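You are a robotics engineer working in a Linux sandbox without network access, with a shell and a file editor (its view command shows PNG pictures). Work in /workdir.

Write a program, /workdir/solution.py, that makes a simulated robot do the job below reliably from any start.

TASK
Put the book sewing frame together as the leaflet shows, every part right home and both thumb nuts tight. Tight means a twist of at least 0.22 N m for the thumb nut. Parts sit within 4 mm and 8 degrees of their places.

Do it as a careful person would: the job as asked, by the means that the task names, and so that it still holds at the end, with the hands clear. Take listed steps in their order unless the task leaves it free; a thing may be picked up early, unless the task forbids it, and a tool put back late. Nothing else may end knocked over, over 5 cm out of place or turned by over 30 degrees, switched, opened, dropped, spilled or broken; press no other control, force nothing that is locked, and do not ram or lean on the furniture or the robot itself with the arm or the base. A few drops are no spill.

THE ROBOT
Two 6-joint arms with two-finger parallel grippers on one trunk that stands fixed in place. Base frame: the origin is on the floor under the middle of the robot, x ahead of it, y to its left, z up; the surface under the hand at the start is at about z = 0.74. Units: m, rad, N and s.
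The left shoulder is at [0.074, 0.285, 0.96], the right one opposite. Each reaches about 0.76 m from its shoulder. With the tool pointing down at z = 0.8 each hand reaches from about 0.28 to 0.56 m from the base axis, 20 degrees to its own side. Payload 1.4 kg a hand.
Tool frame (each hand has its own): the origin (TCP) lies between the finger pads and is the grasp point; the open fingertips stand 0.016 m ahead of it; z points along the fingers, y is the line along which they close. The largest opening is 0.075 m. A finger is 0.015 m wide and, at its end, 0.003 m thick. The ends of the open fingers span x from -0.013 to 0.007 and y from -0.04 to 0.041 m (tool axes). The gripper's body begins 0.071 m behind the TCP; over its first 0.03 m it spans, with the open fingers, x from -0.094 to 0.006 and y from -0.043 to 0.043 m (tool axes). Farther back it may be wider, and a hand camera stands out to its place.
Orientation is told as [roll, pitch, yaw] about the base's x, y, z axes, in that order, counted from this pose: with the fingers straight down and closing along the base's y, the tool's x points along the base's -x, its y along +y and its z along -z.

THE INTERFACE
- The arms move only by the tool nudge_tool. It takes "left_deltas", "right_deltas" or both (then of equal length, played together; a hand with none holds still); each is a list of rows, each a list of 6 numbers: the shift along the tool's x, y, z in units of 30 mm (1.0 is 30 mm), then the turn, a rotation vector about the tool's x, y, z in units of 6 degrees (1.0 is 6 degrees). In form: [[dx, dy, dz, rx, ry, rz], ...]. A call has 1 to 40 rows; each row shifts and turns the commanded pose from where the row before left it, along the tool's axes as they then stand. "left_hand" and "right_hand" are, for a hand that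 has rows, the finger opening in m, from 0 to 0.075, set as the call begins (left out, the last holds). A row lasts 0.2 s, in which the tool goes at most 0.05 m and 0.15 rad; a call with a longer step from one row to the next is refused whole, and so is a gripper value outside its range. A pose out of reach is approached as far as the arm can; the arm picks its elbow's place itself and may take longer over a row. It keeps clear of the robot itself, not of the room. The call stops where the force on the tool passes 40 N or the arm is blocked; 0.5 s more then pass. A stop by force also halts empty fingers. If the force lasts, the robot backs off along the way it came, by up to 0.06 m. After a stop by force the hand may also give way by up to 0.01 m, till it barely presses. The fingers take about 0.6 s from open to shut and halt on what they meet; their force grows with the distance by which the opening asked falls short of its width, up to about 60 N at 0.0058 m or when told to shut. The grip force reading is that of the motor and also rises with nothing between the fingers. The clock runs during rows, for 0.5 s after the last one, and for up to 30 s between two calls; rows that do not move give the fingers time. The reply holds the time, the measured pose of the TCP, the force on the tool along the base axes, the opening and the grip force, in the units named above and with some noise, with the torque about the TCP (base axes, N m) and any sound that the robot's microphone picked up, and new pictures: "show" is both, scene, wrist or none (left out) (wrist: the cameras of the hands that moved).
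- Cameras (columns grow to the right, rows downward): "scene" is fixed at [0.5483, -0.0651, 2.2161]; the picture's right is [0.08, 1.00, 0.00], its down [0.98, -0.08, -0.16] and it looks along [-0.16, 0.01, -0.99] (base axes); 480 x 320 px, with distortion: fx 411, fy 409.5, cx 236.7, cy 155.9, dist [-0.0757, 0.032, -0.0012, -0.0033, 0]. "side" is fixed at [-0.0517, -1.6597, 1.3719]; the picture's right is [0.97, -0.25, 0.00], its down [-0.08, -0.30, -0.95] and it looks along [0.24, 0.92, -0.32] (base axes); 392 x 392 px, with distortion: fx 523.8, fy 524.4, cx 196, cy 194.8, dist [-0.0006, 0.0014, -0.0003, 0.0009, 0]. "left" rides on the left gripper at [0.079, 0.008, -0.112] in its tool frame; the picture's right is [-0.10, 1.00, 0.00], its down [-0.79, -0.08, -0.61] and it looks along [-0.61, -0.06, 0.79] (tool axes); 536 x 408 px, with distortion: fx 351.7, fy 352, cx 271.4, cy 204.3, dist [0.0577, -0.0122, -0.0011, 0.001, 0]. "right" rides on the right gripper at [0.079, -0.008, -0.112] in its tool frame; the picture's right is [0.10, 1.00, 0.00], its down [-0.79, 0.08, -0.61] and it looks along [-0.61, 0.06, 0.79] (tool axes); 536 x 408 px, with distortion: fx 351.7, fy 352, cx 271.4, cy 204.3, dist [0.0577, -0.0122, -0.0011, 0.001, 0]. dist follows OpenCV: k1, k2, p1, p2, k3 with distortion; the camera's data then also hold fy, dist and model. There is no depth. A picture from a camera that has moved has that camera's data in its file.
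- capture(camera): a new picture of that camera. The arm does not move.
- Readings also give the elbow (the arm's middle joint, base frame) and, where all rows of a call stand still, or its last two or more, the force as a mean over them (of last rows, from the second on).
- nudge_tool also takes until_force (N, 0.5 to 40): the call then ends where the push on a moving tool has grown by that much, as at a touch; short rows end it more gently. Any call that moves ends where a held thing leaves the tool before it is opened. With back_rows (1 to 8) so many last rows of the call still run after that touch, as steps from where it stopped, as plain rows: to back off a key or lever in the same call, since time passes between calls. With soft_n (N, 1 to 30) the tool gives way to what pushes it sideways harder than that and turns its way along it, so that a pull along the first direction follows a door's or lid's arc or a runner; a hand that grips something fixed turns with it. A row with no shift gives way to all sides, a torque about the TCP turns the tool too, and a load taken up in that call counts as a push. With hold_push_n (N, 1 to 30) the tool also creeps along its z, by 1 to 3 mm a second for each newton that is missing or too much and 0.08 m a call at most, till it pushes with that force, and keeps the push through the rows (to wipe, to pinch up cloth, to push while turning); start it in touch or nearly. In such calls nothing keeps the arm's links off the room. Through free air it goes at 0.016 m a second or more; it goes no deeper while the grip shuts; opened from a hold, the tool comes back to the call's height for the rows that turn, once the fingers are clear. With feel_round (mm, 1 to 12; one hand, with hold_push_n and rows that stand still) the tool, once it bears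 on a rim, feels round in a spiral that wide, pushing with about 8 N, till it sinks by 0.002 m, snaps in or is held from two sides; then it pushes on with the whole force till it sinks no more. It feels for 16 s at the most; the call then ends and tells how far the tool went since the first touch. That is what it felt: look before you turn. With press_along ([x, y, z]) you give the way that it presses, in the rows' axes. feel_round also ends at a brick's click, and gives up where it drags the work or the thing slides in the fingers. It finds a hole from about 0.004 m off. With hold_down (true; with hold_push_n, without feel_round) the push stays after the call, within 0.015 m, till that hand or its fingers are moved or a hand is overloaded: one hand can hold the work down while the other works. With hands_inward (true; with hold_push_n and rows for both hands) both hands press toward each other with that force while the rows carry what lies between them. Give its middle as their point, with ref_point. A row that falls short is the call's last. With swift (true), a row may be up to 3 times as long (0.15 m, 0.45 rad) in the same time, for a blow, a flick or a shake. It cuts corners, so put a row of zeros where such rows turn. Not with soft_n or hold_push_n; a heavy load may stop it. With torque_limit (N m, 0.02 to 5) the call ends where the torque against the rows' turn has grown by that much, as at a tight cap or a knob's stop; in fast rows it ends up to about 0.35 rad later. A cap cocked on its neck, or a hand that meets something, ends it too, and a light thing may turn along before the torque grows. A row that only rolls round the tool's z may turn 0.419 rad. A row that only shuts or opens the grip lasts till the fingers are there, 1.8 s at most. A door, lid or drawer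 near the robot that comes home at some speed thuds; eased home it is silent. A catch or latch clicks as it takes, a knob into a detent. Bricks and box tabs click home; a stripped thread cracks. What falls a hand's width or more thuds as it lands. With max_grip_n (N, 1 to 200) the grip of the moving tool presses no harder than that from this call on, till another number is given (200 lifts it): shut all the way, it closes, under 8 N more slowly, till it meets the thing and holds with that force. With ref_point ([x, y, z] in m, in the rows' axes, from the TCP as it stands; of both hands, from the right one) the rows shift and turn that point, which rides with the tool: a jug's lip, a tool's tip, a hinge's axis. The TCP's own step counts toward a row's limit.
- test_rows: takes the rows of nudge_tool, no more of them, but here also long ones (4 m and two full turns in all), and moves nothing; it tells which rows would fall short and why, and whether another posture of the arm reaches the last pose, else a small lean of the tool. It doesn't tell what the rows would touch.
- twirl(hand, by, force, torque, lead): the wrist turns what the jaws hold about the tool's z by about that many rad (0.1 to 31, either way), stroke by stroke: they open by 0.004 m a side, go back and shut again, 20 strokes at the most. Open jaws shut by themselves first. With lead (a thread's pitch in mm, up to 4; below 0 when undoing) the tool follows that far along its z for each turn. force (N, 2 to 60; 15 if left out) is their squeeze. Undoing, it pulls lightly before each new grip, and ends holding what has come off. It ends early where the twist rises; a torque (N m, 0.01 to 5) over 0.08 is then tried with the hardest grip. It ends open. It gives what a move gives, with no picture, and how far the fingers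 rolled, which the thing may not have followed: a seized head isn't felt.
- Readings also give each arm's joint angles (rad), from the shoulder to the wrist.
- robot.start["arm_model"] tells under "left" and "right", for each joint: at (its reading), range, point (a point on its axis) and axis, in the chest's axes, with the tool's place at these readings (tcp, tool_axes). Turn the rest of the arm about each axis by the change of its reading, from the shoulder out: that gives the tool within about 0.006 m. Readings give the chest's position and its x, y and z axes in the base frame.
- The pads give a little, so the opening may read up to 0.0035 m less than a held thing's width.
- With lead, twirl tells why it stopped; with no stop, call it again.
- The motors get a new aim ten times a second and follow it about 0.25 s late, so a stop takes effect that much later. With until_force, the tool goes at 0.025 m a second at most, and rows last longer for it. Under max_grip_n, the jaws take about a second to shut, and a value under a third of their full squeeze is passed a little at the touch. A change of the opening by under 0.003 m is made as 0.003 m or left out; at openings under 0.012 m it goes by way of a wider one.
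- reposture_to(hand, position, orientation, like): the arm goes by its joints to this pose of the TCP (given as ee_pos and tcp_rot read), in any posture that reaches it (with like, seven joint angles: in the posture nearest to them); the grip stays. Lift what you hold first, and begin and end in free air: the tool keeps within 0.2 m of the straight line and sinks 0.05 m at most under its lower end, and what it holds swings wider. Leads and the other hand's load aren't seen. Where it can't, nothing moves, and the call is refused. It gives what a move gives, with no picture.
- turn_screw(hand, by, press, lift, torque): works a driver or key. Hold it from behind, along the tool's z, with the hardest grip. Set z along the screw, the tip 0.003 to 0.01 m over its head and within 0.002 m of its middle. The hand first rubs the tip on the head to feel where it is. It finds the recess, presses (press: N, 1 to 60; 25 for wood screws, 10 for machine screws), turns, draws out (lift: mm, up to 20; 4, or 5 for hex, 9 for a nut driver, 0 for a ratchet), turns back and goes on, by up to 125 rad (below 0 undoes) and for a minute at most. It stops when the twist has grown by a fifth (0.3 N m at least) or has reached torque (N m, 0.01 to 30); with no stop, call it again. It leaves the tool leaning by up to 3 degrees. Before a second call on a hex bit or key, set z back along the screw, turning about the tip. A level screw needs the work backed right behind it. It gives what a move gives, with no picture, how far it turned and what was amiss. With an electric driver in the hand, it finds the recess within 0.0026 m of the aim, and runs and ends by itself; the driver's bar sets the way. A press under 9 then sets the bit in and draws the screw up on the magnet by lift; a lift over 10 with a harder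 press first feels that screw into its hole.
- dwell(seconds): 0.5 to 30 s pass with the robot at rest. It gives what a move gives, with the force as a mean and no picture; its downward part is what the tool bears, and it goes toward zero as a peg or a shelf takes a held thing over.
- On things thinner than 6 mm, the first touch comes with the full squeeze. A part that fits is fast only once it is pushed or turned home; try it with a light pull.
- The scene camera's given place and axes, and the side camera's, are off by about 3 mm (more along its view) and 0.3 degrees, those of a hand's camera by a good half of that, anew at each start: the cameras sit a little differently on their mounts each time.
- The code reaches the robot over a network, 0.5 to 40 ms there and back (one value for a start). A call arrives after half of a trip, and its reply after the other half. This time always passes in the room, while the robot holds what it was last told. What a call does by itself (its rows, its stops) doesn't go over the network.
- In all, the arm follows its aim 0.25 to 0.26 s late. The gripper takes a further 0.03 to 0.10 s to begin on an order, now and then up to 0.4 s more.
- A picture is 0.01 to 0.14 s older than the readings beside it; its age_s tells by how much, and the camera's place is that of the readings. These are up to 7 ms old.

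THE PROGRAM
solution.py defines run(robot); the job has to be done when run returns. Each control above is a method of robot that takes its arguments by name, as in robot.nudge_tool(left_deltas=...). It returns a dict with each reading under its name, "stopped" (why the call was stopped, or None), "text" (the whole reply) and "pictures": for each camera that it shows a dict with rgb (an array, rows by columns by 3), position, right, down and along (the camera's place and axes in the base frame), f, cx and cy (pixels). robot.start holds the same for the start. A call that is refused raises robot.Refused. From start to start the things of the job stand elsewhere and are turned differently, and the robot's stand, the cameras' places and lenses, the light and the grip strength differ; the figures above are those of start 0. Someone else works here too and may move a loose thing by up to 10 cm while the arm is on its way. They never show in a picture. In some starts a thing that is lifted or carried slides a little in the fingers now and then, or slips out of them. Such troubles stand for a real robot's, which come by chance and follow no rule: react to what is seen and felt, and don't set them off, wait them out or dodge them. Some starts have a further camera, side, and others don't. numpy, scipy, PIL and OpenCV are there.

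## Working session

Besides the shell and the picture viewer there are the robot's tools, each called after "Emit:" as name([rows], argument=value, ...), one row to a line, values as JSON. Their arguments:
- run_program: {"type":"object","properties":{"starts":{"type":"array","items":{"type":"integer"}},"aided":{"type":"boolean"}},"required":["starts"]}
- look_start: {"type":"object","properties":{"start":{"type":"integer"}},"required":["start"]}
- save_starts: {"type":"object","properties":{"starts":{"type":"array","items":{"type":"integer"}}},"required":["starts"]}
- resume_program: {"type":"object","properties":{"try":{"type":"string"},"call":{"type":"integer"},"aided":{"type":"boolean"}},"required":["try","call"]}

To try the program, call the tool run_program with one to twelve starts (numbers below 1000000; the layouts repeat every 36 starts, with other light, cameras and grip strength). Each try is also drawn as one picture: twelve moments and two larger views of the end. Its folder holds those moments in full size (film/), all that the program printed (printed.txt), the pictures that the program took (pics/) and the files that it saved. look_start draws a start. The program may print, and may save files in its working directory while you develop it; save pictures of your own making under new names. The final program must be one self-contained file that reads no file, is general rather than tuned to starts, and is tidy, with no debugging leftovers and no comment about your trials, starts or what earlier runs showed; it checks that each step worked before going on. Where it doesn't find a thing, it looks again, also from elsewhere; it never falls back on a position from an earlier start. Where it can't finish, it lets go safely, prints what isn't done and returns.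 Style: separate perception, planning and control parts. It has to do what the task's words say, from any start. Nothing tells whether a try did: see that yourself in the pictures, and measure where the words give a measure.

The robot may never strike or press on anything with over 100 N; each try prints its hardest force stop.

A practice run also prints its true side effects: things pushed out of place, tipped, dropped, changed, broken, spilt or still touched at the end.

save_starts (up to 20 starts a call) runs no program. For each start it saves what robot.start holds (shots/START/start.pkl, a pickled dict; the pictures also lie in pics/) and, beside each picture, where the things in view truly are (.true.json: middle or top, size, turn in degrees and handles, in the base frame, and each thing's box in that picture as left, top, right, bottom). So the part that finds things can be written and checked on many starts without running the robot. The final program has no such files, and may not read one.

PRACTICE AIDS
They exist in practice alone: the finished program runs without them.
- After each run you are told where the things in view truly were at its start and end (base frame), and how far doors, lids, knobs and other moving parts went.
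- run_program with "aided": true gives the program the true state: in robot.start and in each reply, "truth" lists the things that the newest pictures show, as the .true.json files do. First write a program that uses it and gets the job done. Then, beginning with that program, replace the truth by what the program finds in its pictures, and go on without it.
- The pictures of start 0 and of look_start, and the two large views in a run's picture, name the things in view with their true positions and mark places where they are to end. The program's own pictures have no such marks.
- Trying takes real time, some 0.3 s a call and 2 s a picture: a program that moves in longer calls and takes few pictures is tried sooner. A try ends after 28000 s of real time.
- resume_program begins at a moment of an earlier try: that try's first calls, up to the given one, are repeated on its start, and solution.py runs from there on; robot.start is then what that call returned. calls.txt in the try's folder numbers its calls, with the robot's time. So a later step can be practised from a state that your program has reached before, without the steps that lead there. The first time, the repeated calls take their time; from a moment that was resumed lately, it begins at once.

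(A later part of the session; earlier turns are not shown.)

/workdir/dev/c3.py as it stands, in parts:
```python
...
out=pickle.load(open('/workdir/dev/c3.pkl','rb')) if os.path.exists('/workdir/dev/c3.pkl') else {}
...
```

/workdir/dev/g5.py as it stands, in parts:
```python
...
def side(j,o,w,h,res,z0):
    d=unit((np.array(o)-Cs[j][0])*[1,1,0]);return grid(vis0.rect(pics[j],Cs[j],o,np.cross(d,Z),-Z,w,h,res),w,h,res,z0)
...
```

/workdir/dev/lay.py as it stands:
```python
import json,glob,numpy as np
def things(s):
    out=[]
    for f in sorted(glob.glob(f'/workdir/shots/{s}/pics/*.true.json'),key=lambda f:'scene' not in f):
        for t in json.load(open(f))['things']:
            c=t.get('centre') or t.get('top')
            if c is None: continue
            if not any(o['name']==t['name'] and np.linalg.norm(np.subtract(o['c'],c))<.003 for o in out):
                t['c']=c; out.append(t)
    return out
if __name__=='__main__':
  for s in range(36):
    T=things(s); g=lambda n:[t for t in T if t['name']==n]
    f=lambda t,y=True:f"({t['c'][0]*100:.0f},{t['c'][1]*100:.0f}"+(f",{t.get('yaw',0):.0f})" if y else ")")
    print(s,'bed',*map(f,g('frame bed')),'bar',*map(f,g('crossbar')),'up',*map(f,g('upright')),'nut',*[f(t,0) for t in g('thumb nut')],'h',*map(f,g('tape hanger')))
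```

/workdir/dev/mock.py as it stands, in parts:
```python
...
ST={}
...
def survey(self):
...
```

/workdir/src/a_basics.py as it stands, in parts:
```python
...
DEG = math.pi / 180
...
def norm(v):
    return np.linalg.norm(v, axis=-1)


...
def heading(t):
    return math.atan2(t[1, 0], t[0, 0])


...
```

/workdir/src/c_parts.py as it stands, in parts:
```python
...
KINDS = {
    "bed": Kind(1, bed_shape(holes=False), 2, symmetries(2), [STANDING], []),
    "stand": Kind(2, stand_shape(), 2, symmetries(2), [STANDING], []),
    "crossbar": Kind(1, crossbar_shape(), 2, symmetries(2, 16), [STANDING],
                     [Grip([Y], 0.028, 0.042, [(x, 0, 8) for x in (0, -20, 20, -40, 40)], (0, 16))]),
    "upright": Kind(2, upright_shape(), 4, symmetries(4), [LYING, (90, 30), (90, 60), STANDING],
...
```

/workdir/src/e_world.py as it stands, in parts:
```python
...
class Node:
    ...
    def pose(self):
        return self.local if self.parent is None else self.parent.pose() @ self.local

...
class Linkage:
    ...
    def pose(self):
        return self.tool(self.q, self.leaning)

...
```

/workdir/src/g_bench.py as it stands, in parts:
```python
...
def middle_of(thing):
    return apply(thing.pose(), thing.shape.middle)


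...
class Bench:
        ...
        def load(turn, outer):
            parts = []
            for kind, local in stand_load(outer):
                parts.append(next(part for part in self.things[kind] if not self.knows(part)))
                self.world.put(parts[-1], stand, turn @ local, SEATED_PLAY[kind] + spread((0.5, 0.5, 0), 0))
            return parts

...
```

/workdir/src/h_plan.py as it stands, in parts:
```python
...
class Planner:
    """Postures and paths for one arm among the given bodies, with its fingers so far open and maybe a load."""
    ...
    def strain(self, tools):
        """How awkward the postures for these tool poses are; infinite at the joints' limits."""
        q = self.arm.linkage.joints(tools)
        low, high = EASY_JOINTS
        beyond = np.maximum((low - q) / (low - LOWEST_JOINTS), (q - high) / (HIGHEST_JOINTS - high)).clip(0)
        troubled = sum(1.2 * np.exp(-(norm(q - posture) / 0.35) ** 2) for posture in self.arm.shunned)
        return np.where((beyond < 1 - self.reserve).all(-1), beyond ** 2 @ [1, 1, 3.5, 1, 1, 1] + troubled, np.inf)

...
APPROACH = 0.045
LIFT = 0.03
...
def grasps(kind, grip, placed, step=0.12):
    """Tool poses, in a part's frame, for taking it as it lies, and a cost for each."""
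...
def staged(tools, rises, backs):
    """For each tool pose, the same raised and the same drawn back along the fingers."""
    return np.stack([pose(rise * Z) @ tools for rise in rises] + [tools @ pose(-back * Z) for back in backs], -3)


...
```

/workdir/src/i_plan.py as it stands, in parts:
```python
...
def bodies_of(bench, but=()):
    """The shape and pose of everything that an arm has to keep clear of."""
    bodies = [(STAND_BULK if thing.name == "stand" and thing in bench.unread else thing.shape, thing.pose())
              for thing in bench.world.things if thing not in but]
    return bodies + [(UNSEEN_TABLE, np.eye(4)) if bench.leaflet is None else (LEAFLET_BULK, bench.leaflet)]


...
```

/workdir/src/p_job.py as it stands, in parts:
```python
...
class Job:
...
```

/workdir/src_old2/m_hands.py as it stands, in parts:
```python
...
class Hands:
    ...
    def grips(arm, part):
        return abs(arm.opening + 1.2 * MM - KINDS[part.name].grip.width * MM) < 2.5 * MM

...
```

```bash
cd /workdir && cat > dev/t12.py <<'E'
import sys; sys.argv=sys.argv[:1]
exec(open('/workdir/dev/mock.py').read())
for s in range(36):
    class R: start=pickle.load(open(f'/workdir/shots/{s}/start.pkl','rb'))
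    ST.update(s=s,t=0,log=[],n=0,seat=None); J=Job(R); J.survey(); b=J.bench; out=[]
    for part in b.things['upright']:
        g=KINDS['upright'].grips[0]; arm=min(b.arms.values(),key=lambda a:norm(middle_of(part)-a.kinematics.base))
        d=middle_of(part)-arm.kinematics.base
        o=f"{arm.side[0]} r{norm(d[:2]):.2f} az{((math.atan2(d[1],d[0])-heading(part.pose()))/DEG+45)%90-45:3.0f}"
        for lines in (g.lines,np.array([X,Y])):
            tools,costs=grasps('upright',g._replace(lines=lines),part.pose()); P=Planner(arm,b.level,bodies_of(b,(part,)),g.opening)
            st=staged(part.pose()@tools,(0,LIFT),(APPROACH/2,APPROACH)); c=P.strain(st).mean(1); t=-st[:,0,2,0]
            o+=' | '+' '.join('%4.1f'%c[abs(t-math.sin(a))<.02].min() for a in (0,.24,.36,.48,.6))
        out.append(o)
    print(s,*out,sep='   ')
E
python dev/t12.py
```

```text
0   l r0.40 az 23 |  0.0  0.0  0.0  0.0  0.0 |  0.1  0.0  0.0  0.0  0.0   r r0.38 az-16 |  0.0  0.0  0.0  0.0  0.0 |  0.0  0.0  0.0  0.0  0.0
1   l r0.51 az 20 |  inf  2.3  0.6  0.1  0.0 |  inf  inf  0.7  0.2  0.0   r r0.52 az -3 |  inf  inf  0.8  0.2  0.0 |  inf  inf  0.8  0.2  0.0
2   l r0.46 az 10 |  0.8  0.2  0.0  0.0  0.0 |  0.8  0.2  0.0  0.0  0.0   r r0.47 az-12 |  1.2  0.4  0.0  0.0  0.0 |  1.2  0.4  0.0  0.0  0.0
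3   l r0.47 az 43 |  1.4  0.5  0.1  0.0  0.0 |  inf  0.6  0.2  0.0  0.0   r r0.44 az 19 |  0.3  0.1  0.0  0.0  0.0 |  0.6  0.1  0.0  0.0  0.0
4   l r0.41 az  1 |  0.1  0.0  0.0  0.0  0.0 |  0.1  0.0  0.0  0.0  0.0   r r0.51 az  7 |  inf  2.0  0.5  0.1  0.0 |  inf  2.0  0.5  0.1  0.0
5   l r0.48 az 10 |  1.5  0.5  0.1  0.0  0.0 |  1.5  0.5  0.1  0.0  0.0   r r0.49 az  5 |  2.5  1.0  0.2  0.0  0.0 |  inf  1.0  0.2  0.0  0.0
6   l r0.49 az 14 |  inf  0.8  0.2  0.0  0.0 |  inf  0.9  0.2  0.0  0.0   r r0.44 az-19 |  0.3  0.0  0.0  0.0  0.0 |  0.5  0.0  0.0  0.0  0.0
7   l r0.43 az  2 |  0.3  0.0  0.0  0.0  0.0 |  0.3  0.0  0.0  0.0  0.0   r r0.37 az -2 |  0.0  0.0  0.0  0.0  0.0 |  0.0  0.0  0.0  0.0  0.0
8   l r0.55 az 22 |  inf  inf  inf  0.7  0.1 |  inf  inf  inf  0.8  0.2   r r0.49 az 12 |  inf  1.0  0.2  0.0  0.0 |  inf  1.0  0.2  0.0  0.0
9   l r0.33 az 14 |  0.0  0.0  0.0  0.0  0.0 |  0.0  0.0  0.0  0.0  0.0   r r0.33 az-17 |  0.0  0.0  0.0  0.0  0.0 |  0.0  0.0  0.0  0.0  0.0
10   l r0.47 az  8 |  1.2  0.4  0.0  0.0  0.0 |  1.2  0.4  0.0  0.0  0.0   r r0.54 az -4 |  inf  inf  1.7  0.4  0.0 |  inf  inf  1.7  0.4  0.0
11   l r0.58 az-43 |  inf  inf  inf  inf  0.7 |  inf  inf  inf  inf  inf   r r0.49 az-12 |  inf  1.0  0.2  0.0  0.0 |  inf  1.0  0.2  0.0  0.0
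12   l r0.43 az 16 |  0.2  0.0  0.0  0.0  0.0 |  0.3  0.0  0.0  0.0  0.0   r r0.35 az -7 |  0.0  0.0  0.0  0.0  0.0 |  0.0  0.0  0.0  0.0  0.0
13   l r0.52 az 19 |  inf  inf  0.9  0.2  0.0 |  inf  inf  1.1  0.3  0.0   r r0.37 az -5 |  0.0  0.0  0.0  0.0  0.0 |  0.0  0.0  0.0  0.0  0.0
14   l r0.53 az 18 |  inf  inf  1.3  0.3  0.0 |  inf  inf  1.5  0.4  0.0   r r0.47 az  7 |  1.2  0.4  0.0  0.0  0.0 |  1.2  0.4  0.0  0.0  0.0
15   l r0.52 az 14 |  inf  inf  0.7  0.1  0.0 |  inf  inf  0.8  0.1  0.0   r r0.49 az -1 |  2.0  0.8  0.2  0.0  0.0 |  inf  0.8  0.2  0.0  0.0
16   l r0.40 az 15 |  0.0  0.0  0.0  0.0  0.0 |  0.1  0.0  0.0  0.0  0.0   r r0.43 az-40 |  0.3  0.0  0.0  0.0  0.0 |  0.8  0.0  0.0  0.0  0.0
17   l r0.52 az 14 |  inf  inf  0.7  0.1  0.0 |  inf  inf  0.8  0.2  0.0   r r0.52 az -8 |  inf  inf  0.9  0.2  0.0 |  inf  inf  0.9  0.2  0.0
18   l r0.43 az -8 |  0.3  0.0  0.0  0.0  0.0 |  0.3  0.0  0.0  0.0  0.0   r r0.45 az-16 |  0.5  0.1  0.0  0.0  0.0 |  0.6  0.1  0.0  0.0  0.0
19   l r0.39 az 12 |  0.0  0.0  0.0  0.0  0.0 |  0.0  0.0  0.0  0.0  0.0   r r0.32 az  1 |  0.0  0.0  0.0  0.0  0.0 |  0.0  0.0  0.0  0.0  0.0
20   l r0.48 az  7 |  2.0  0.8  0.2  0.0  0.0 |  inf  0.8  0.2  0.0  0.0   r r0.48 az-22 |  2.0  0.7  0.1  0.0  0.0 |  2.0  0.8  0.2  0.0  0.0
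21   l r0.57 az  1 |  inf  inf  inf  1.4  0.3 |  inf  inf  inf  1.4  0.3   r r0.44 az -0 |  0.4  0.1  0.0  0.0  0.0 |  0.4  0.1  0.0  0.0  0.0
22   l r0.39 az  2 |  0.0  0.0  0.0  0.0  0.0 |  0.0  0.0  0.0  0.0  0.0   r r0.35 az -4 |  0.0  0.0  0.0  0.0  0.0 |  0.0  0.0  0.0  0.0  0.0
23   l r0.36 az 21 |  0.0  0.0  0.0  0.0  0.0 |  0.0  0.0  0.0  0.0  0.0   r r0.39 az 19 |  0.0  0.0  0.0  0.0  0.0 |  0.0  0.0  0.0  0.0  0.0
24   l r0.49 az 20 |  2.5  1.0  0.2  0.0  0.0 |  inf  1.0  0.3  0.0  0.0   r r0.57 az-15 |  inf  inf  inf  1.3  0.3 |  inf  inf  inf  1.4  0.4
25   l r0.33 az -8 |  0.0  0.0  0.0  0.0  0.0 |  0.0  0.0  0.0  0.0  0.0   r r0.35 az-22 |  0.0  0.0  0.0  0.0  0.0 |  0.0  0.0  0.0  0.0  0.0
26   l r0.46 az 19 |  0.9  0.2  0.0  0.0  0.0 |  1.0  0.3  0.0  0.0  0.0   r r0.38 az-12 |  0.0  0.0  0.0  0.0  0.0 |  0.0  0.0  0.0  0.0  0.0
27   l r0.53 az 23 |  inf  inf  1.1  0.3  0.0 |  inf  inf  1.3  0.4  0.0   r r0.55 az  0 |  inf  inf  inf  0.6  0.1 |  inf  inf  inf  0.6  0.1
28   l r0.52 az 12 |  inf  inf  0.8  0.1  0.0 |  inf  inf  0.8  0.2  0.0   r r0.48 az-34 |  2.0  0.8  0.2  0.0  0.0 |  inf  0.9  0.3  0.0  0.0
29   l r0.44 az 28 |  0.4  0.1  0.0  0.0  0.0 |  0.9  0.1  0.0  0.0  0.0   r r0.43 az -5 |  0.3  0.0  0.0  0.0  0.0 |  0.3  0.0  0.0  0.0  0.0
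30   l r0.36 az 32 |  0.0  0.0  0.0  0.0  0.0 |  0.0  0.0  0.0  0.0  0.0   r r0.39 az -4 |  0.0  0.0  0.0  0.0  0.0 |  0.0  0.0  0.0  0.0  0.0
31   l r0.42 az -6 |  0.2  0.0  0.0  0.0  0.0 |  0.2  0.0  0.0  0.0  0.0   r r0.52 az -4 |  inf  inf  0.9  0.2  0.0 |  inf  inf  0.9  0.2  0.0
32   l r0.41 az 18 |  0.1  0.0  0.0  0.0  0.0 |  0.2  0.0  0.0  0.0  0.0   r r0.46 az -1 |  0.9  0.2  0.0  0.0  0.0 |  0.9  0.2  0.0  0.0  0.0
33   l r0.42 az  9 |  0.1  0.0  0.0  0.0  0.0 |  0.2  0.0  0.0  0.0  0.0   r r0.51 az-22 |  inf  1.8  0.5  0.1  0.0 |  inf  2.0  0.6  0.1  0.0
34   l r0.43 az 22 |  0.3  0.0  0.0  0.0  0.0 |  0.5  0.0  0.0  0.0  0.0   r r0.34 az 23 |  0.0  0.0  0.0  0.0  0.0 |  0.0  0.0  0.0  0.0  0.0
35   l r0.39 az 38 |  0.0  0.0  0.0  0.0  0.0 |  0.1  0.0  0.0  0.0  0.0   r r0.48 az-18 |  1.8  0.7  0.1  0.0  0.0 |  1.8  0.7  0.2  0.0  0.0
```

```bash
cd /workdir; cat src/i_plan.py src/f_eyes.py
```

```text
# ------------------------------------------------------------------------------------------------------
# Laying the work out
# ------------------------------------------------------------------------------------------------------

LEAFLET_BULK = functools.reduce(lambda shape, k: shape.box((80 + 16 * k, 0, 23 * k), (250 - 32 * k, 450, 46 * k)),
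                                range(1, 7), Shape(ANY, 1000))
BED_BULK = Shape(ANY, 1000).box((0, 0, 13), (345, 175, 26))
STAND_BULK = Shape(ANY, 1000).box((0, 0, 105), (190, 135, 210))
UNSEEN_TABLE = Shape(ANY, 1000).box((700, 0, 840), (800, 1600, 210))
PARKED = np.array([1.55, -0.25, 1.75, 1.25, 0, 0])
STROKE_STEP = 0.125


def bodies_of(bench, but=()):
    """The shape and pose of everything that an arm has to keep clear of."""
    bodies = [(STAND_BULK if thing.name == "stand" and thing in bench.unread else thing.shape, thing.pose())
              for thing in bench.world.things if thing not in but]
    return bodies + [(UNSEEN_TABLE, np.eye(4)) if bench.leaflet is None else (LEAFLET_BULK, bench.leaflet)]


def frame_bodies(bed, seat):
    """The frame on a bed at this pose, as it stands when a seat is the last of its step to be filled."""
    done = SEATS[:max(k for k, other in enumerate(SEATS) if other.kind == seat.kind) + 1]
    return [(KINDS["bed"].shape, bed)] + [(KINDS[other.kind].shape, bed @ seat_on_bed(other)) for other in done if other != seat]


def goals_of(bed, seat):
    return bed @ seat_on_bed(seat) @ KINDS[seat.kind].symmetries


def gaps(bodies, shape, poses):
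    """How far a shape is from the bodies at each of the poses."""
    return Room(bodies).clearance(placed_balls(poses, np.pad(shape.surface[None, ::2], ((0, 0), (0, 0), (0, 1)))))


def plan_view(bench, point, distance, arms, earlier):
    """An arm and a tool pose from which its camera sees a point, if possible from elsewhere than the earlier places."""
    best, screens = (np.inf, None, None), Room([(TRUNK, np.eye(4))] + [(thing.shape, thing.pose()) for thing in bench.world.things])
    for arm in arms:
        planner = Planner(arm, bench.level, bodies_of(bench), WIDEST)
        mount = bench.eyes.cameras[arm.side].local
        yaw, tilt, reach = (a.ravel() for a in np.meshgrid(np.arange(24) * 15 * DEG, np.linspace(-0.4, 0.5, 7), (1, 1.15, 1.3)))
        target = apply(mount, unit([0, -0.2, 1]) * distance * reach[:, None])
        tools = pose(point, rot_z(yaw) @ rot_y(-tilt) @ FINGERS_DOWN) @ pose(-target)
        eyes = apply(tools, mount[:3, 3])
        costs = planner.strain(tools) + (tilt + 0.1) ** 2 + 3 * (reach - 1)
        costs += sum(2 * np.exp(-(norm(eyes - eye) / (0.4 * distance)) ** 2) for eye in earlier)
        costs += 0.5 * np.nan_to_num(way_length(arm.q, arm.linkage.joints(tools)))
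        for k in np.argsort(costs):
            if costs[k] >= best[0]:
                break
            q, sight = planner.joints(tools[k]), np.linspace(eyes[k], point + 0.015 * Z, 40)[:-5]
            if planner.clearance(q[None])[0] > 0.03 and screens.clearance(np.pad(sight, ((0, 0), (0, 1)))[None, None])[0] > 0.012:
                best = (costs[k], arm, tools[k])
    return best[1:]


def plan_strokes(bench, place, bodies):
    """The cost, the arm, the grasp and the headings of the best stroke for turning a nut down at a place."""
    tools, _ = grasps("nut", NUT_GRIP, np.eye(4))
    tools = tools[(tools[:, 1, 1] > 0.999) & (tools[:, 0, 2] > -0.01)][::2][:3]
    headings = np.arange(math.pi, -math.pi, -STROKE_STEP)
    options = [(np.inf, None, None, None)]
    for arm, grasp in itertools.product(bench.arms.values(), tools):
        planner = Planner(arm, bench.level, bodies, NUT_GRIP.opening)
        stages = staged(pose(place, rot_z(headings)) @ grasp, (0,), (0.02,))
        q = planner.joints(stages)
        able = (q[..., 2] > 0.95).all(1) & (abs(q[:, 0, 3:]) < [1.35, 1.1, 1.9]).all(1)
        if able.any() and bodies:
            able[able] = planner.clearance(q[able, 0]) > 0.0015
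        runs = [list(run) for ok, run in itertools.groupby(range(len(able)), able.__getitem__) if ok]
        run = max(runs, key=len, default=[])
        if len(run) > 6:
            cost = 2 / (len(run) * STROKE_STEP) + 1.5 * grasp[0, 2] ** 2 + 3 * (np.maximum(1.5 - q[run, 0, 2], 0) ** 2).mean()
            options.append((cost, arm, grasp, headings[run]))
    return min(options, key=lambda option: option[0])


def slide(start, end, count):
    """Poses along the bed's way from one pose to another."""
    return np.array([start @ from_twist(twist_between(start, end) * share) for share in np.linspace(0, 1, count)])


def plan_bed(bench, parts):
    """Where the bed should stand, so that each part is within easy reach of its seat."""
    now, shape = bench.bed.pose(), bench.bed.shape
    stands = [(stand.shape, stand.pose()) for stand in bench.things["stand"]]
    loose = [thing for thing in bench.world.things if thing.parent is None and thing.name not in FURNITURE]
    spare = min(0.015, gaps(stands, shape, now[None])[0] - 0.001)
    bar, nuts = STEPS[3][0], STEPS[4]
    bar_grasps = grasps("crossbar", KINDS["crossbar"].grips[0], np.eye(4))
    planners = [Planner(arm, bench.level, [], WIDEST) for arm in bench.arms.values()]
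    pickings = {seat: Pickings(bench, seat.kind, parts[seat].pose(), bodies_of(bench, (parts[seat],)))
                for seat in STEPS[0] + STEPS[1] if parts[seat].parent is not bench.bed}

    def costs(bed, way):
        yield min(6, *(plan_placing(p, *bar_grasps, goals_of(bed, bar), bar.depth * MM, True)[0] for p in planners))
        for nut in nuts:
            place = (bed @ seat_on_bed(nut))[:3, 3]
            yield min(6, plan_strokes(bench, place, [])[0]) + 20 * max(0, 0.37 - place[0])
        for seat, picking in pickings.items():
            yield 0.2 * min(5, picking.transfer(goals_of(bed, seat), seat.depth * MM + 0.01, roughly=True).cost) ** 2
        for thing in loose if len(way) else ():
            yield 0.15 * (gaps([(shape, placed) for placed in way], thing.shape, thing.pose()[None])[0] < 0.02)

    moves = np.array(list(itertools.product(np.arange(-0.24, 0.061, 0.03), np.linspace(-0.12, 0.12, 9), (-0.25, 0, 0.25))))
    moves = moves[(abs(moves[:, 2]) < 4.5 * norm(moves[:, :2])) & (norm(moves) > 0.001)]
    best = (sum(costs(now, [])), now)
    for cost, (x, y, turn) in sorted(zip(0.6 + 3 * norm(moves * [1, 1.3, 0.4]), map(tuple, moves))):
        bed = pose((x, y, 0)) @ now @ pose(axes=rot_z(turn))
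        way = slide(now, bed, 7)
        if gaps(stands, shape, way).min() > spare and bench.inset(apply(bed, shape.surface)).min() > 0.01:
            for cost in itertools.accumulate(costs(bed, way), initial=cost):
                if cost > best[0]:
                    break
            else:
                best = (cost, bed)
    return best[1]


def free_spots(bench, kind, bodies, chance):
    """Poses at which a part could be laid on the table, those nearest to where an arm works best first."""
    shape, count = KINDS[kind].shape, 4000
    places = np.column_stack([chance.uniform([0.24, -0.62], [0.6, 0.62], (count, 2)), np.full(count, bench.level)])
    rest = resting(kind, *KINDS[kind].rests[0])
    spots = pose(places, rot_z(chance.uniform(0, 2 * math.pi, count))) @ pose(-apply(rest, shape.middle) * [1, 1, 0]) @ rest
    spots = spots[bench.inset(apply(spots, shape.surface[::8])).min(1) > 0.022]
    spots = spots[gaps(bodies, shape, spots) > 0.018] if len(spots) else spots
    reach = np.min([norm((spots[:, :3, 3] - arm.kinematics.base)[:, :2]) for arm in bench.arms.values()], 0)
    return spots[np.argsort(abs(reach - 0.32) + chance.uniform(0, 0.15, len(spots)))]


def plan_shift(bench, part, bodies, keep_off, onward, chance, first_choice=None):
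    """A transfer that lays a part down where it is handier. onward tells the cost of going on from a pose."""
    pickings, options = Pickings(bench, part.name, part.pose(), bodies, any_grip=True), [NO_TRANSFER]
    spots = list(free_spots(bench, part.name, bodies + keep_off, chance)[:200]) if pickings.ways else []
    for spot in spots if first_choice is None else [first_choice] + spots:
        step = pickings.transfer(spot @ KINDS[part.name].symmetries)
        if np.isfinite(step.cost):
            options.append(step._replace(cost=step.cost + min(onward(spot), 50) + norm((spot - part.pose())[:3, 3])))
        if sum(option.cost < 50 for option in options) >= 12:
            break
    return min(options, key=lambda option: option.cost)


# ------------------------------------------------------------------------------------------------------
# Following known things in pictures
# ------------------------------------------------------------------------------------------------------


def camera_pose(data):
    left, _, right = np.linalg.svd(np.array([data["right"], data["down"], data["along"]], float).T)
    return pose(data["position"], left @ right)


def subset(edges, keep):
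    return Edges(*(column[keep] for column in edges))


class Eyes:
    def __init__(self, robot, world, arms):
        self.robot, self.world, self.arms = robot, world, arms
        self.cameras = {}
        for name, data in robot.start["pictures"].items():
            camera = self.cameras[name] = Node(world, name)
            if name in arms:
                mount = inverse(read_tool(robot.start, name)) @ camera_pose(data)
                world.put(camera, arms[name].hand, mount, spread(1.8, 0.2))
                self.check_mount(self.picture(name, data))
            else:
                world.put(camera, None, camera_pose(data), spread((3, 3, 6), 0.3))

    def take(self, name):
        return self.picture(name, self.robot.capture(camera=name)["pictures"][name])

    def picture(self, name, data):
        picture = Picture(self.cameras[name], data)
        if name in self.arms:
            pieces = [np.array([[0.007, y, z] for y in (-0.08, 0.08) for z in (-0.065, -0.1)])]
            for rings, sign in itertools.product(((FINGER_END, FINGER_KNEE), (FINGER_KNEE, FINGER_ROOT)), (1, -1)):
                piece = np.vstack(rings + (() if rings[0] is FINGER_END else (FINGER_ROOT - 0.012 * Z,)))
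                pieces.append((piece + Y * self.arms[name].opening / 2) * [1, sign, 1])
            for piece in pieces:
                pixels = picture.project(apply(inverse(picture.camera.local), piece))
                cv2.fillConvexPoly(picture.covered, cv2.convexHull(np.round(pixels).astype(np.int32)), 1)
            picture.covered = cv2.dilate(picture.covered, np.ones((5, 5), np.uint8))
        return picture

    def check_mount(self, picture):
        """Corrects a hand camera's mount by the outline of the fingers."""
        arm, camera = self.arms[picture.camera.name], picture.camera
        points = np.vstack([np.linspace(a, b, 12)[2:-2] for a, b in FINGER_OUTLINE]) + Y * arm.opening / 2
        tangents = np.repeat(unit(FINGER_OUTLINE[:, 1] - FINGER_OUTLINE[:, 0]), 8, axis=0)
        points, tangents = (np.vstack([half, half * [1, -1, 1]]) for half in (points, tangents))
        edges = Edges(points, tangents, np.cross(tangents, X), np.full(len(points), ANY))
        match = EdgeFit(picture, lambda _: edges, inverse(camera.local), self.world.doubt(arm.hand, camera)).best()
        if match and match.share > 0.4:
            self.world.absorb(arm.hand, camera, match)

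    def unhidden(self, picture, points, ignore=()):
        """Which points, in base axes, the picture should show."""
        lens = picture.camera.pose()
        eye = lens[:3, 3]
        seen = picture.shows(apply(inverse(lens), points))
        if not seen.any():
            return seen
        lines, depth = unit(points - eye), norm(points - eye)
        for other in self.world.things:
            if other in ignore:
                continue
            placed = other.pose()
            middle = apply(placed, other.shape.middle) - eye
            if (norm(np.cross(lines[seen], middle)) < other.shape.radius).any():
                back = inverse(placed)
                seen &= ~other.shape.hides(apply(back, eye), apply(back, points - 0.004 * lines), 0.7 * MM)
        for name, arm in self.arms.items():
            if name != picture.camera.name:
                balls = arm.balls()
                along = np.clip(lines @ (balls[:, :3] - eye).T, 0, depth[:, None])
                apart = norm(eye + along[..., None] * lines[:, None] - balls[:, :3])
                seen &= (apart > balls[:, 3] + 0.006).all(1)
        return seen

    def fit(self, picture, thing, doubt=None):
        """Sets up the fit of a thing to a picture, starting from where it is believed to be."""
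        lens, shape, guess = picture.camera.pose(), thing.shape, thing.pose()
        doubt = self.world.doubt(thing, picture.camera) if doubt is None else doubt

        def visible_edges(seen_as):
            eye = inverse(seen_as)[:3, 3]
            edges = shape.edges(eye)
            edges = subset(edges, picture.shows(apply(seen_as, edges.points)))
            edges = subset(edges, ~shape.hides(eye, edges.points + 0.001 * edges.outward, -0.15 * MM))
            edges = subset(edges, self.unhidden(picture, apply(guess, edges.points), (thing,)))
            beyond = eye + 30 * (edges.points + 0.001 * edges.outward - eye)
            kinds = edges.kinds.copy()
            for other in self.world.things if shape.kind == WOOD else ():
                if other.shape.kind in (WOOD, WALNUT):
                    back = np.eye(4) if other is thing else inverse(other.pose()) @ guess
                    kinds[other.shape.hides(apply(back, eye), apply(back, beyond), 0) & (kinds == WOOD)] = FAINT
            return edges._replace(kinds=kinds)

        return EdgeFit(picture, visible_edges, inverse(lens) @ guess, doubt)
```

```bash
cd /workdir && cat src/b_shapes.py src/d_vision.py
```

```text
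# ------------------------------------------------------------------------------------------------------
# Shapes: solids for clearance and occlusion, edges for matching against pictures
# ------------------------------------------------------------------------------------------------------

# For each kind of edge: how log(red, green, blue) falls when it is crossed from the inside out, and how vague its place
# is. The last three take any contrast, and a FAINT edge may well not show at all.
WOOD, WALNUT, HOLE, BRASS, TEAL, RED, BLACK, ANY, THREAD, FAINT = range(10)
CONTRASTS = np.array([[1, -1, 0], [1, -1, 0], [0.33, 0.33, 0.33], [0.5, 0.5, -1], [-1, 0, 1], [1, -1, 0], [0, -1, 0]]
                     + [[0, 0, 0]] * 3, np.float32)
VAGUENESS = np.array([0.3, 0.3, 0.2, 0.3, 0.25, 0.25, 0.35, 0.35, 0.7, 0.4]) * MM

Solid = namedtuple("Solid", "centre half round")
Edges = namedtuple("Edges", "points tangents outward kinds")


def spaced(length, step):
    count = max(1, round(length / step))
    return ((np.arange(count) + 0.5) / count - 0.5) * length * 0.9


class Shape:
    """Boxes and upright cylinders, given in mm. The patch is the part of the surface that has the main colour."""

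    def __init__(self, kind, step):
        self.kind, self.step = kind, step * MM
        self.solids = []
        self.corners = np.zeros((0, 15))
        self.rods = np.zeros((0, 5))
        self.surface = np.zeros((0, 3))
        self.patch = np.zeros((0, 3))

    def _edge(self, point, tangent, first, second, kind, bevel=0.0, crease=0):
        """One sample of the edge between two faces with the given normals. crease is its kind where both of them show."""
        row = np.concatenate([point - bevel * (first + second), tangent, first, second, [kind, bevel, crease]])
        self.corners = np.vstack([self.corners, row])
        if kind != HOLE:
            self.surface = np.vstack([self.surface, point])
        if kind == self.kind:
            self.patch = np.vstack([self.patch, point])

    def box(self, centre, size, kind=None, bevel=0.0):
        centre, half = np.array(centre) * MM, np.array(size) * MM / 2
        self.solids.append(Solid(centre, half, False))
        for along, a, b in ((X, Y, Z), (Y, Z, X), (Z, X, Y)):
            for sign_a, sign_b, t in itertools.product((1, -1), (1, -1), spaced(2 * half @ along, self.step)):
                first, second = sign_a * a, sign_b * b
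                self._edge(centre + half * (first + second) + t * along, along, first, second,
                           self.kind if kind is None else kind, bevel * MM, 0 if bevel else ANY)
        return self

    def cylinder(self, diameter, low, high, kind=None, bevel=0.0, ends=(-1, 1)):
        kind = self.kind if kind is None else kind
        radius, centre, half = diameter * MM / 2, Z * (low + high) * MM / 2, (high - low) * MM / 2
        self.solids.append(Solid(centre, np.array([radius, radius, half]), True))
        for end, out in itertools.product(ends, self._spokes(radius)):
            self._edge(centre + radius * out + end * half * Z, np.cross(Z, out), out, end * Z,
                       ANY if kind == THREAD else kind, bevel * MM, 0 if bevel else FAINT)
        for t in spaced(2 * (half - bevel * MM), self.step):
            self.rods = np.vstack([self.rods, [*(centre + t * Z), radius, kind]])
            self.surface = np.vstack([self.surface, centre + t * Z + radius * np.array([X, -X, Y, -Y])])
        return self

    def prism(self, diameter, height, count):
        """A regular prism with the given diameter over its corners."""
        radius, half, angle = diameter * MM / 2, height * MM / 2, math.pi / count
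        self.solids.append(Solid(half * Z, np.array([radius * math.cos(angle)] * 2 + [half]), True))
        for spoke in rot_z(2 * angle * np.arange(count)) @ X:
            before, face = rot_z(np.array([-angle, angle])) @ spoke
            along = np.cross(Z, face)
            for end, t in itertools.product((-1, 1), spaced(2 * radius * math.sin(angle), self.step)):
                self._edge(radius * math.cos(angle) * face + t * along + (1 + end) * half * Z, along, face, end * Z,
                           self.kind, 0.8 * MM)
            for t in spaced(2 * half, self.step):
                self._edge(radius * spoke + (half + t) * Z, Z, before, face, self.kind)
        return self

    def window(self, level, length, height, thickness, kind):
        """An opening through a plate that stands in the x-z plane."""
        for along, out, size, depth in ((X, Z, length, height), (Z, X, height, length)):
            for sign, face, t in itertools.product((1, -1), (Y, -Y), spaced(0.6 * size * MM, self.step)):
                point = t * along + (level * Z + sign * out * depth / 2 + face * thickness / 2) * MM
                self._edge(point, along, face, -sign * out, kind)
                self.corners[-1, 14] = -1
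        return self

    def round_hole(self, centre, diameter, face=Z):
        radius = diameter * MM / 2
        for out in self._spokes(radius):
            self._edge(np.array(centre) * MM + radius * out, np.cross(Z, out), face, -out, HOLE)
        return self

    def square_hole(self, centre, length, width, face=Z):
        across = np.cross(face, X)
        for along, out, size, depth in ((X, across, length, width), (across, X, width, length)):
            for sign, t in itertools.product((1, -1), spaced(0.85 * size * MM, min(self.step, 3 * MM))):
                point = np.array(centre) * MM + t * along + sign * out * depth * MM / 2
                self._edge(point, along, face, -sign * out, HOLE)
        return self

    def middle(self):
        return (self.surface.min(0) + self.surface.max(0)) / 2

    def radius(self):
        return norm(self.surface - self.middle).max() + 0.01

    def _spokes(self, radius):
        count = max(16, round(2 * math.pi * radius / min(self.step, 3 * MM)))
        return [rot_z(2 * math.pi * k / count) @ X for k in range(count)]

    def edges(self, eye):
        """The edge samples that face an eye at this place."""
        c = self.corners
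        core, tangent, first, second = c[:, 0:3], c[:, 3:6], c[:, 6:9], c[:, 9:12]
        kind, bevel, crease = c[:, 12].astype(int), c[:, 13:14], c[:, 14].astype(int)
        sight = unit(eye - core)
        a, b = (sight * first).sum(1), (sight * second).sum(1)
        out = unit(np.cross(tangent, sight))
        out *= np.sign((out * (first + second)).sum(1))[:, None]
        rim = (kind == HOLE) & (a > 0.15)
        outline = (kind != HOLE) & (a * b < 0) & ((crease >= 0) | (abs(a) > 0.55))
        inner = (crease > 0) & (np.minimum(a, b) > 0.2)
        points = core + bevel * np.where(inner[:, None], unit(first + second), out)
        out[rim] = second[rim]
        keep = rim | outline | inner
        found = [(points[keep], tangent[keep], out[keep], np.where(inner, crease, kind)[keep])]
        if len(self.rods):
            centre, radius = self.rods[:, :3], self.rods[:, 3:4]
            level = (eye - centre) * [1, 1, 0]
            near = np.minimum(radius / np.maximum(norm(level), 1e-6)[:, None], 1)
            for sign in (1, -1):
                out = near * unit(level) + sign * np.sqrt(1 - near ** 2) * np.cross(Z, unit(level))
                found.append((centre + radius * out, np.tile(Z, (len(out), 1)), out, self.rods[:, 4].astype(int)))
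        return Edges(*(np.concatenate(column) for column in zip(*found)))

    def hides(self, eye, points, grow):
        """Which of the points lie in or behind the shape, grown by a margin."""
        hidden = np.zeros(len(points), bool)
        sight = points - eye
        sight = np.where(abs(sight) < 1e-9, 1e-9, sight)
        for centre, half, is_round in self.solids:
            origin, half = eye - centre, half + grow
            a, b = (-half - origin) / sight, (half - origin) / sight
            enter, leave = np.minimum(a, b).max(1), np.maximum(a, b).min(1)
            if is_round:
                square = (sight[:, :2] ** 2).sum(1)
                middle = -(sight[:, :2] @ origin[:2]) / square
                chord = np.sqrt(np.maximum(middle ** 2 - (origin[:2] @ origin[:2] - half[0] ** 2) / square, 0))
                enter, leave = np.maximum(enter, middle - chord), np.minimum(leave, middle + chord)
            hidden |= np.maximum(enter, 0) < np.minimum(leave, 1)
        return hidden


# ======================================================================================================
# Perception
# ======================================================================================================

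Match = namedtuple("Match", "twist information share count score")


def sample(image, pixels):
    flat = np.ascontiguousarray(pixels.reshape(-1, pixels.shape[-2], 2), np.float32)
    values = cv2.remap(image, flat, None, cv2.INTER_LINEAR, borderMode=cv2.BORDER_REPLICATE)
    return values.reshape(pixels.shape[:-1] + image.shape[2:])


class Picture:
    """One picture with its lens. Points are given in the camera's axes."""

    def __init__(self, camera, data):
        self.camera = camera
        self.rgb = np.asarray(data["rgb"], np.float32)
        self.size = np.array(self.rgb.shape[1::-1])
        self.focal = np.array([data["f"], data.get("fy", data["f"])], float)
        self.centre = np.array([data["cx"], data["cy"]], float)
        self.distortion = np.array(data.get("dist", np.zeros(5)), float)
        self.covered = np.zeros(self.rgb.shape[:2], np.uint8)
        self._logs = {}

    def logs(self, blur):
        if blur not in self._logs:
            self._logs[blur] = np.log(cv2.GaussianBlur(self.rgb, (0, 0), blur) + 6)
        return self._logs[blur]

    def project(self, points):
        depth = np.maximum(points[..., 2], 1e-3)
        x, y = points[..., 0] / depth, points[..., 1] / depth
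        k1, k2, p1, p2, k3 = self.distortion
        r = np.minimum(x * x + y * y, 1.6)
        gain = 1 + r * (k1 + r * (k2 + r * k3)) + 2 * np.clip(p1 * y + p2 * x, -0.05, 0.05)
        return np.stack([x * gain + p2 * r, y * gain + p1 * r], -1) * self.focal + self.centre

    def rays(self, pixels):
        lens = np.array([[self.focal[0], 0, self.centre[0]], [0, self.focal[1], self.centre[1]], [0, 0, 1]])
        flat = cv2.undistortPoints(np.array(pixels, float).reshape(-1, 1, 2), lens, self.distortion)[:, 0]
        return np.column_stack([flat, np.ones(len(flat))])

    def shows(self, points, border=3):
        """Which points fall inside the picture and are not behind the camera's own hand."""
        pixels = self.project(points)
        inside = (points[..., 2] > 0.03) & ((pixels > border) & (pixels < self.size - 1 - border)).all(-1)
        column, row = np.round(pixels[inside]).astype(int).T
        inside[inside] = self.covered[row, column] == 0
        return inside


class EdgeFit:
    """Finds the pose near a guess at which a shape's edges lie on those of a picture."""

    EDGE_NOISE = 0.3
    INDEPENDENT_SAMPLES = 25

    def __init__(self, picture, visible_edges, guess, covariance):
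        self.picture, self.visible_edges, self.guess = picture, visible_edges, guess
        self.covariance = covariance + np.diag([1e-10] * 3 + [1e-8] * 3)
        self.prior = np.linalg.inv(self.covariance)

    def promise(self):
        """A quick measure of how well the guess may turn out."""
        edges = self.visible_edges(self.guess)
        return self._starts(edges)[0][0] * len(edges.points) ** 0.5 if len(edges.points) else 0

    def best(self, least=14):
        edges = self.visible_edges(self.guess)
        if len(edges.points) < least:
            return None
        matches = [self._refine(twist, reach, least) for _, twist, reach in self._starts(edges)]
        return max(filter(None, matches), key=lambda match: match.score, default=None)

    def _drawn(self, edges, twist):
        """The pixels of the edges, their outward normals, and the pixels' change with the twist."""
        placed = self.guess @ from_twist(twist)
        step, points = 1e-5, edges.points
        moves = [edges.tangents, edges.outward, X, Y, Z] + [np.cross(axis, points) for axis in (X, Y, Z)]
        pixels = self.picture.project(apply(placed, np.array([points] + [points + step * m for m in moves])))
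        change = (pixels[1:] - pixels[0]) / step
        normals = unit(change[0][:, ::-1] * [1, -1])
        normals *= np.where((normals * change[1]).sum(1) < 0, -1, 1)[:, None]
        return pixels[0], normals, change[2:].transpose(1, 2, 0)

    def _contrast(self, kinds, pixels, normals, blur):
        """From -1 to 1, how much the picture looks like each edge at these pixels."""
        logs, reach = self.picture.logs(blur), normals * (0.7 + blur)
        fall = sample(logs, pixels - reach) - sample(logs, pixels + reach)
        plain = 0.7 * np.tanh((norm(fall) - 0.08 * (kinds == FAINT)) / 0.4)
        return np.where(kinds >= ANY, plain, np.tanh((fall * CONTRASTS[kinds]).sum(-1) / 0.25))

    def _starts(self, edges):
        """A few distinct twists that look promising, drawn from the prior, each with a score and a search range."""
        pixels, normals, change = self._drawn(edges, np.zeros(6))
        root = np.linalg.cholesky(self.covariance)
        spread = math.sqrt(((change @ root) ** 2).sum((1, 2)).mean())
        if spread < 1.2:
            return [(self._contrast(edges.kinds, pixels[None], normals, 1).mean(), np.zeros(6), 3)]
        some = slice(None, None, len(pixels) // 160 + 1)
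        pixels, normals, change, kinds = pixels[some], normals[some], change[some], edges.kinds[some]
        blur = 1 if spread < 5 else 2 if spread < 14 else 4
        draws = np.random.default_rng(0).normal(size=(int(min(4000, 150 * spread)), 6)) * 1.3
        draws[0] = 0
        twists = draws @ root.T
        moved = pixels + np.tensordot(twists, change, (1, 2))
        scores = self._contrast(kinds, moved, normals, blur).mean(1) - 0.002 * (draws ** 2).sum(1)
        starts, floor = [], scores.max() - 0.4 * abs(scores.max())
        while len(starts) < 5 and scores.max() >= floor:
            k = scores.argmax()
            starts.append((scores[k], twists[k], 2 + 2 * blur))
            scores[norm(moved - moved[k]).mean(1) < 1 + 1.5 * blur] = -np.inf
        return starts

    def _offsets(self, kinds, pixels, normals, reach):
        """How far outward the picture's edge lies from each sample, and how sure that is."""
        steps = np.arange(-reach - 1.5, reach + 1.51, 0.5)
        line = pixels + steps[:, None, None] * normals
        along = normals[:, ::-1] * [1, -1]
        profile = sum(sample(self.picture.rgb, line + k * along) for k in (-1, 0, 1)) / 3
        slope = norm(gaussian_filter1d(profile, 1.4, axis=0, order=1, mode="nearest")) * 2
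        peak = (slope >= np.roll(slope, 1, 0)) & (slope > np.roll(slope, -1, 0)) & (abs(steps) <= reach)[:, None]
        sure = np.clip(self._contrast(kinds, line, normals, 0.7) * 2 - 0.2, 0, 1) * np.clip(slope / 3 - 0.5, 0, 1)
        appeal = peak * sure * np.sqrt(slope) * np.exp(-(steps[:, None] / reach) ** 2)
        k, n = appeal[1:-1].argmax(0) + 1, np.arange(len(pixels))
        before, at, after = slope[k - 1, n], slope[k, n], slope[k + 1, n]
        fine = np.clip(0.25 * (before - after) / np.minimum(before - 2 * at + after, -1e-6), -0.5, 0.5)
        return steps[k] + fine, (sure * peak)[k, n]

    def _refine(self, twist, reach, least):
        for turn, reach in enumerate([reach, reach, max(3, reach // 2), 3, 2.5, 2.5]):
            if turn % 2 == 0:
                edges = self.visible_edges(self.guess @ from_twist(twist))
                if len(edges.points) < least:
                    return None
            pixels, normals, change = self._drawn(edges, twist)
            rows = (change * normals[:, :, None]).sum(1)
            offsets, sure = self._offsets(edges.kinds, pixels, normals, reach)
            trust = min(1.0, self.INDEPENDENT_SAMPLES / max(sure.sum(), 1)) / self.EDGE_NOISE ** 2
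            vague = np.hypot(1, VAGUENESS[edges.kinds] * norm(rows[:, :3]))
            for scale in (reach / 2, reach / 3, reach / 4):
                weights = trust * sure / (vague + (offsets / scale) ** 2 / vague) ** 2
                information = rows.T @ (weights[:, None] * rows)
                step = np.linalg.solve(information + self.prior, rows.T @ (weights * offsets) - self.prior @ twist)
                twist, offsets = twist + step, offsets - rows @ step
        due = np.where(edges.kinds == FAINT, 0.3, 1)
        hits = sure * np.exp(-(offsets / (0.85 * vague)) ** 4)
        score = hits.sum() - 0.3 * due.sum() - 0.3 * twist @ self.prior @ twist
        return Match(twist, information, hits @ due / due.sum(), len(sure), score)
```

```bash
cd /workdir && cat dev/ed.py && cat src/e_world.py | sed -n 60,163p
```

```text
def sub(f,a,b,n=1):
    f='/workdir/'+f; s=open(f).read(); assert a in s,(f,a); open(f,'w').write(s.replace(a,b,n))
def between(f,a,b,new):
    f='/workdir/'+f; s=open(f).read(); i=s.index(a); j=s.index(b,i) if b else len(s); open(f,'w').write(s[:i]+new+s[j:])
        out[..., 2, 7], out[..., 3, 8], out[..., 4, 9] = np.sin(fore), np.sin(wrist), np.sin(q[..., 4]) * np.cos(wrist)
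        out[..., 0, 10], out[..., 1, 11], out[..., 4, 12] = leaning[[0, 1, 4]]
        return out

    def _true_joints(self, q, leaning):
        return q - self.PLAY * leaning + self._effects(q, leaning) @ self.errors[:-3]

    def tool(self, q, leaning=np.zeros(6)):
        return pose(self.errors[-3:]) @ self.kinematics.tool(self._true_joints(q, leaning))

    def joints(self, tool, leaning=np.zeros(6)):
        """The joint readings at which the tool truly has this pose."""
        true = self.kinematics.joints(pose(-self.errors[-3:]) @ tool)
        q = true - self.errors[:6]
        return q + true - self._true_joints(q, leaning)

    def pose(self):
        return self.tool(self.q, self.leaning)

    def jacobian(self):
        return self.kinematics.jacobian(self._true_joints(self.q, self.leaning))

    def motion(self, size):
        joints = adjoint(pose(self.pose()[:3, 3])) @ self.jacobian()
        out = np.zeros((6, size))
        out[:, self.slot] = np.hstack([joints @ self._effects(self.q, self.leaning), np.eye(6, 3)])
        return out

    def correct(self, change):
        self.errors = self.errors + change


class World:
    MODEL_DOUBT = spread(0.1, 0.05)

    def __init__(self):
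        self.members, self.things = [], []
        self.covariance = np.zeros((0, 0))

    def allot(self, member, size):
        self.members.append(member)
        self.covariance = np.pad(self.covariance, (0, size))
        return slice(len(self.covariance) - size, len(self.covariance))

    def put(self, node, parent, local, covariance):
        """Gives a node a new pose and forgets what was known about it."""
        node.parent, node.local = parent, local
        self.covariance[node.slot, :] = self.covariance[:, node.slot] = 0
        self.covariance[node.slot, node.slot] = covariance
        if node.shape is not None and node not in self.things:
            self.things.append(node)
        return node

    def loosen(self, node, covariance, about=np.eye(4)):
        """Adds doubt, given in the frame `about` of the node's own frame."""
        self.covariance[node.slot, node.slot] += adjoint(about) @ covariance @ adjoint(about).T

    def fade(self, node, keep, covariance):
        """Lets a node's pose drift back toward its parent's."""
        node.local = from_twist(keep * twist_between(np.eye(4), node.local))
        self.covariance[node.slot, :] *= keep
        self.covariance[:, node.slot] *= keep
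        self.loosen(node, (1 - keep ** 2) * covariance)

    def relation(self, node, other):
        """How the node moves against another, in its own axes, with each number of the filter."""
        size = len(self.covariance)
        return adjoint(inverse(node.pose())) @ (node.motion(size) - (0 if other is None else other.motion(size)))

    def hand_over(self, node, parent):
        """Gives a node a new parent and leaves it where it is."""
        change = np.eye(len(self.covariance))
        change[node.slot] = self.relation(node, parent)
        self.covariance = change @ self.covariance @ change.T
        node.parent, node.local = parent, node.pose() if parent is None else inverse(parent.pose()) @ node.pose()

    def relabel(self, node, turn):
        """Turns a node's frame by a symmetry of its shape."""
        change = np.eye(len(self.covariance))
        change[node.slot, node.slot] = adjoint(inverse(turn))
        self.covariance, node.local = change @ self.covariance @ change.T, node.local @ turn

    def doubt(self, node, other):
        relation = self.relation(node, other)
        return relation @ self.covariance @ relation.T + self.MODEL_DOUBT

    def absorb(self, node, camera, match):
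        doubt, cross = self.doubt(node, camera), self.covariance @ self.relation(node, camera).T
        shrink = np.linalg.solve(np.eye(6) + match.information @ doubt, match.information)
        self._update(cross @ np.linalg.solve(doubt, match.twist), cross @ shrink @ cross.T)

    def constrain(self, node, other, rows, misses, noise):
        """Takes in that rows @ (the node's twist against the other) equals the misses."""
        rows = np.atleast_2d(rows) @ self.relation(node, other)
        cross = self.covariance @ rows.T
        gain = cross @ np.linalg.inv(rows @ cross + np.eye(len(rows)) * np.square(noise))
        self._update(gain @ np.atleast_1d(misses), gain @ cross.T)

    def _update(self, change, shrink):
        self.covariance = self.covariance - (shrink + shrink.T) / 2
        for member in self.members:
            member.correct(change[member.slot])
```

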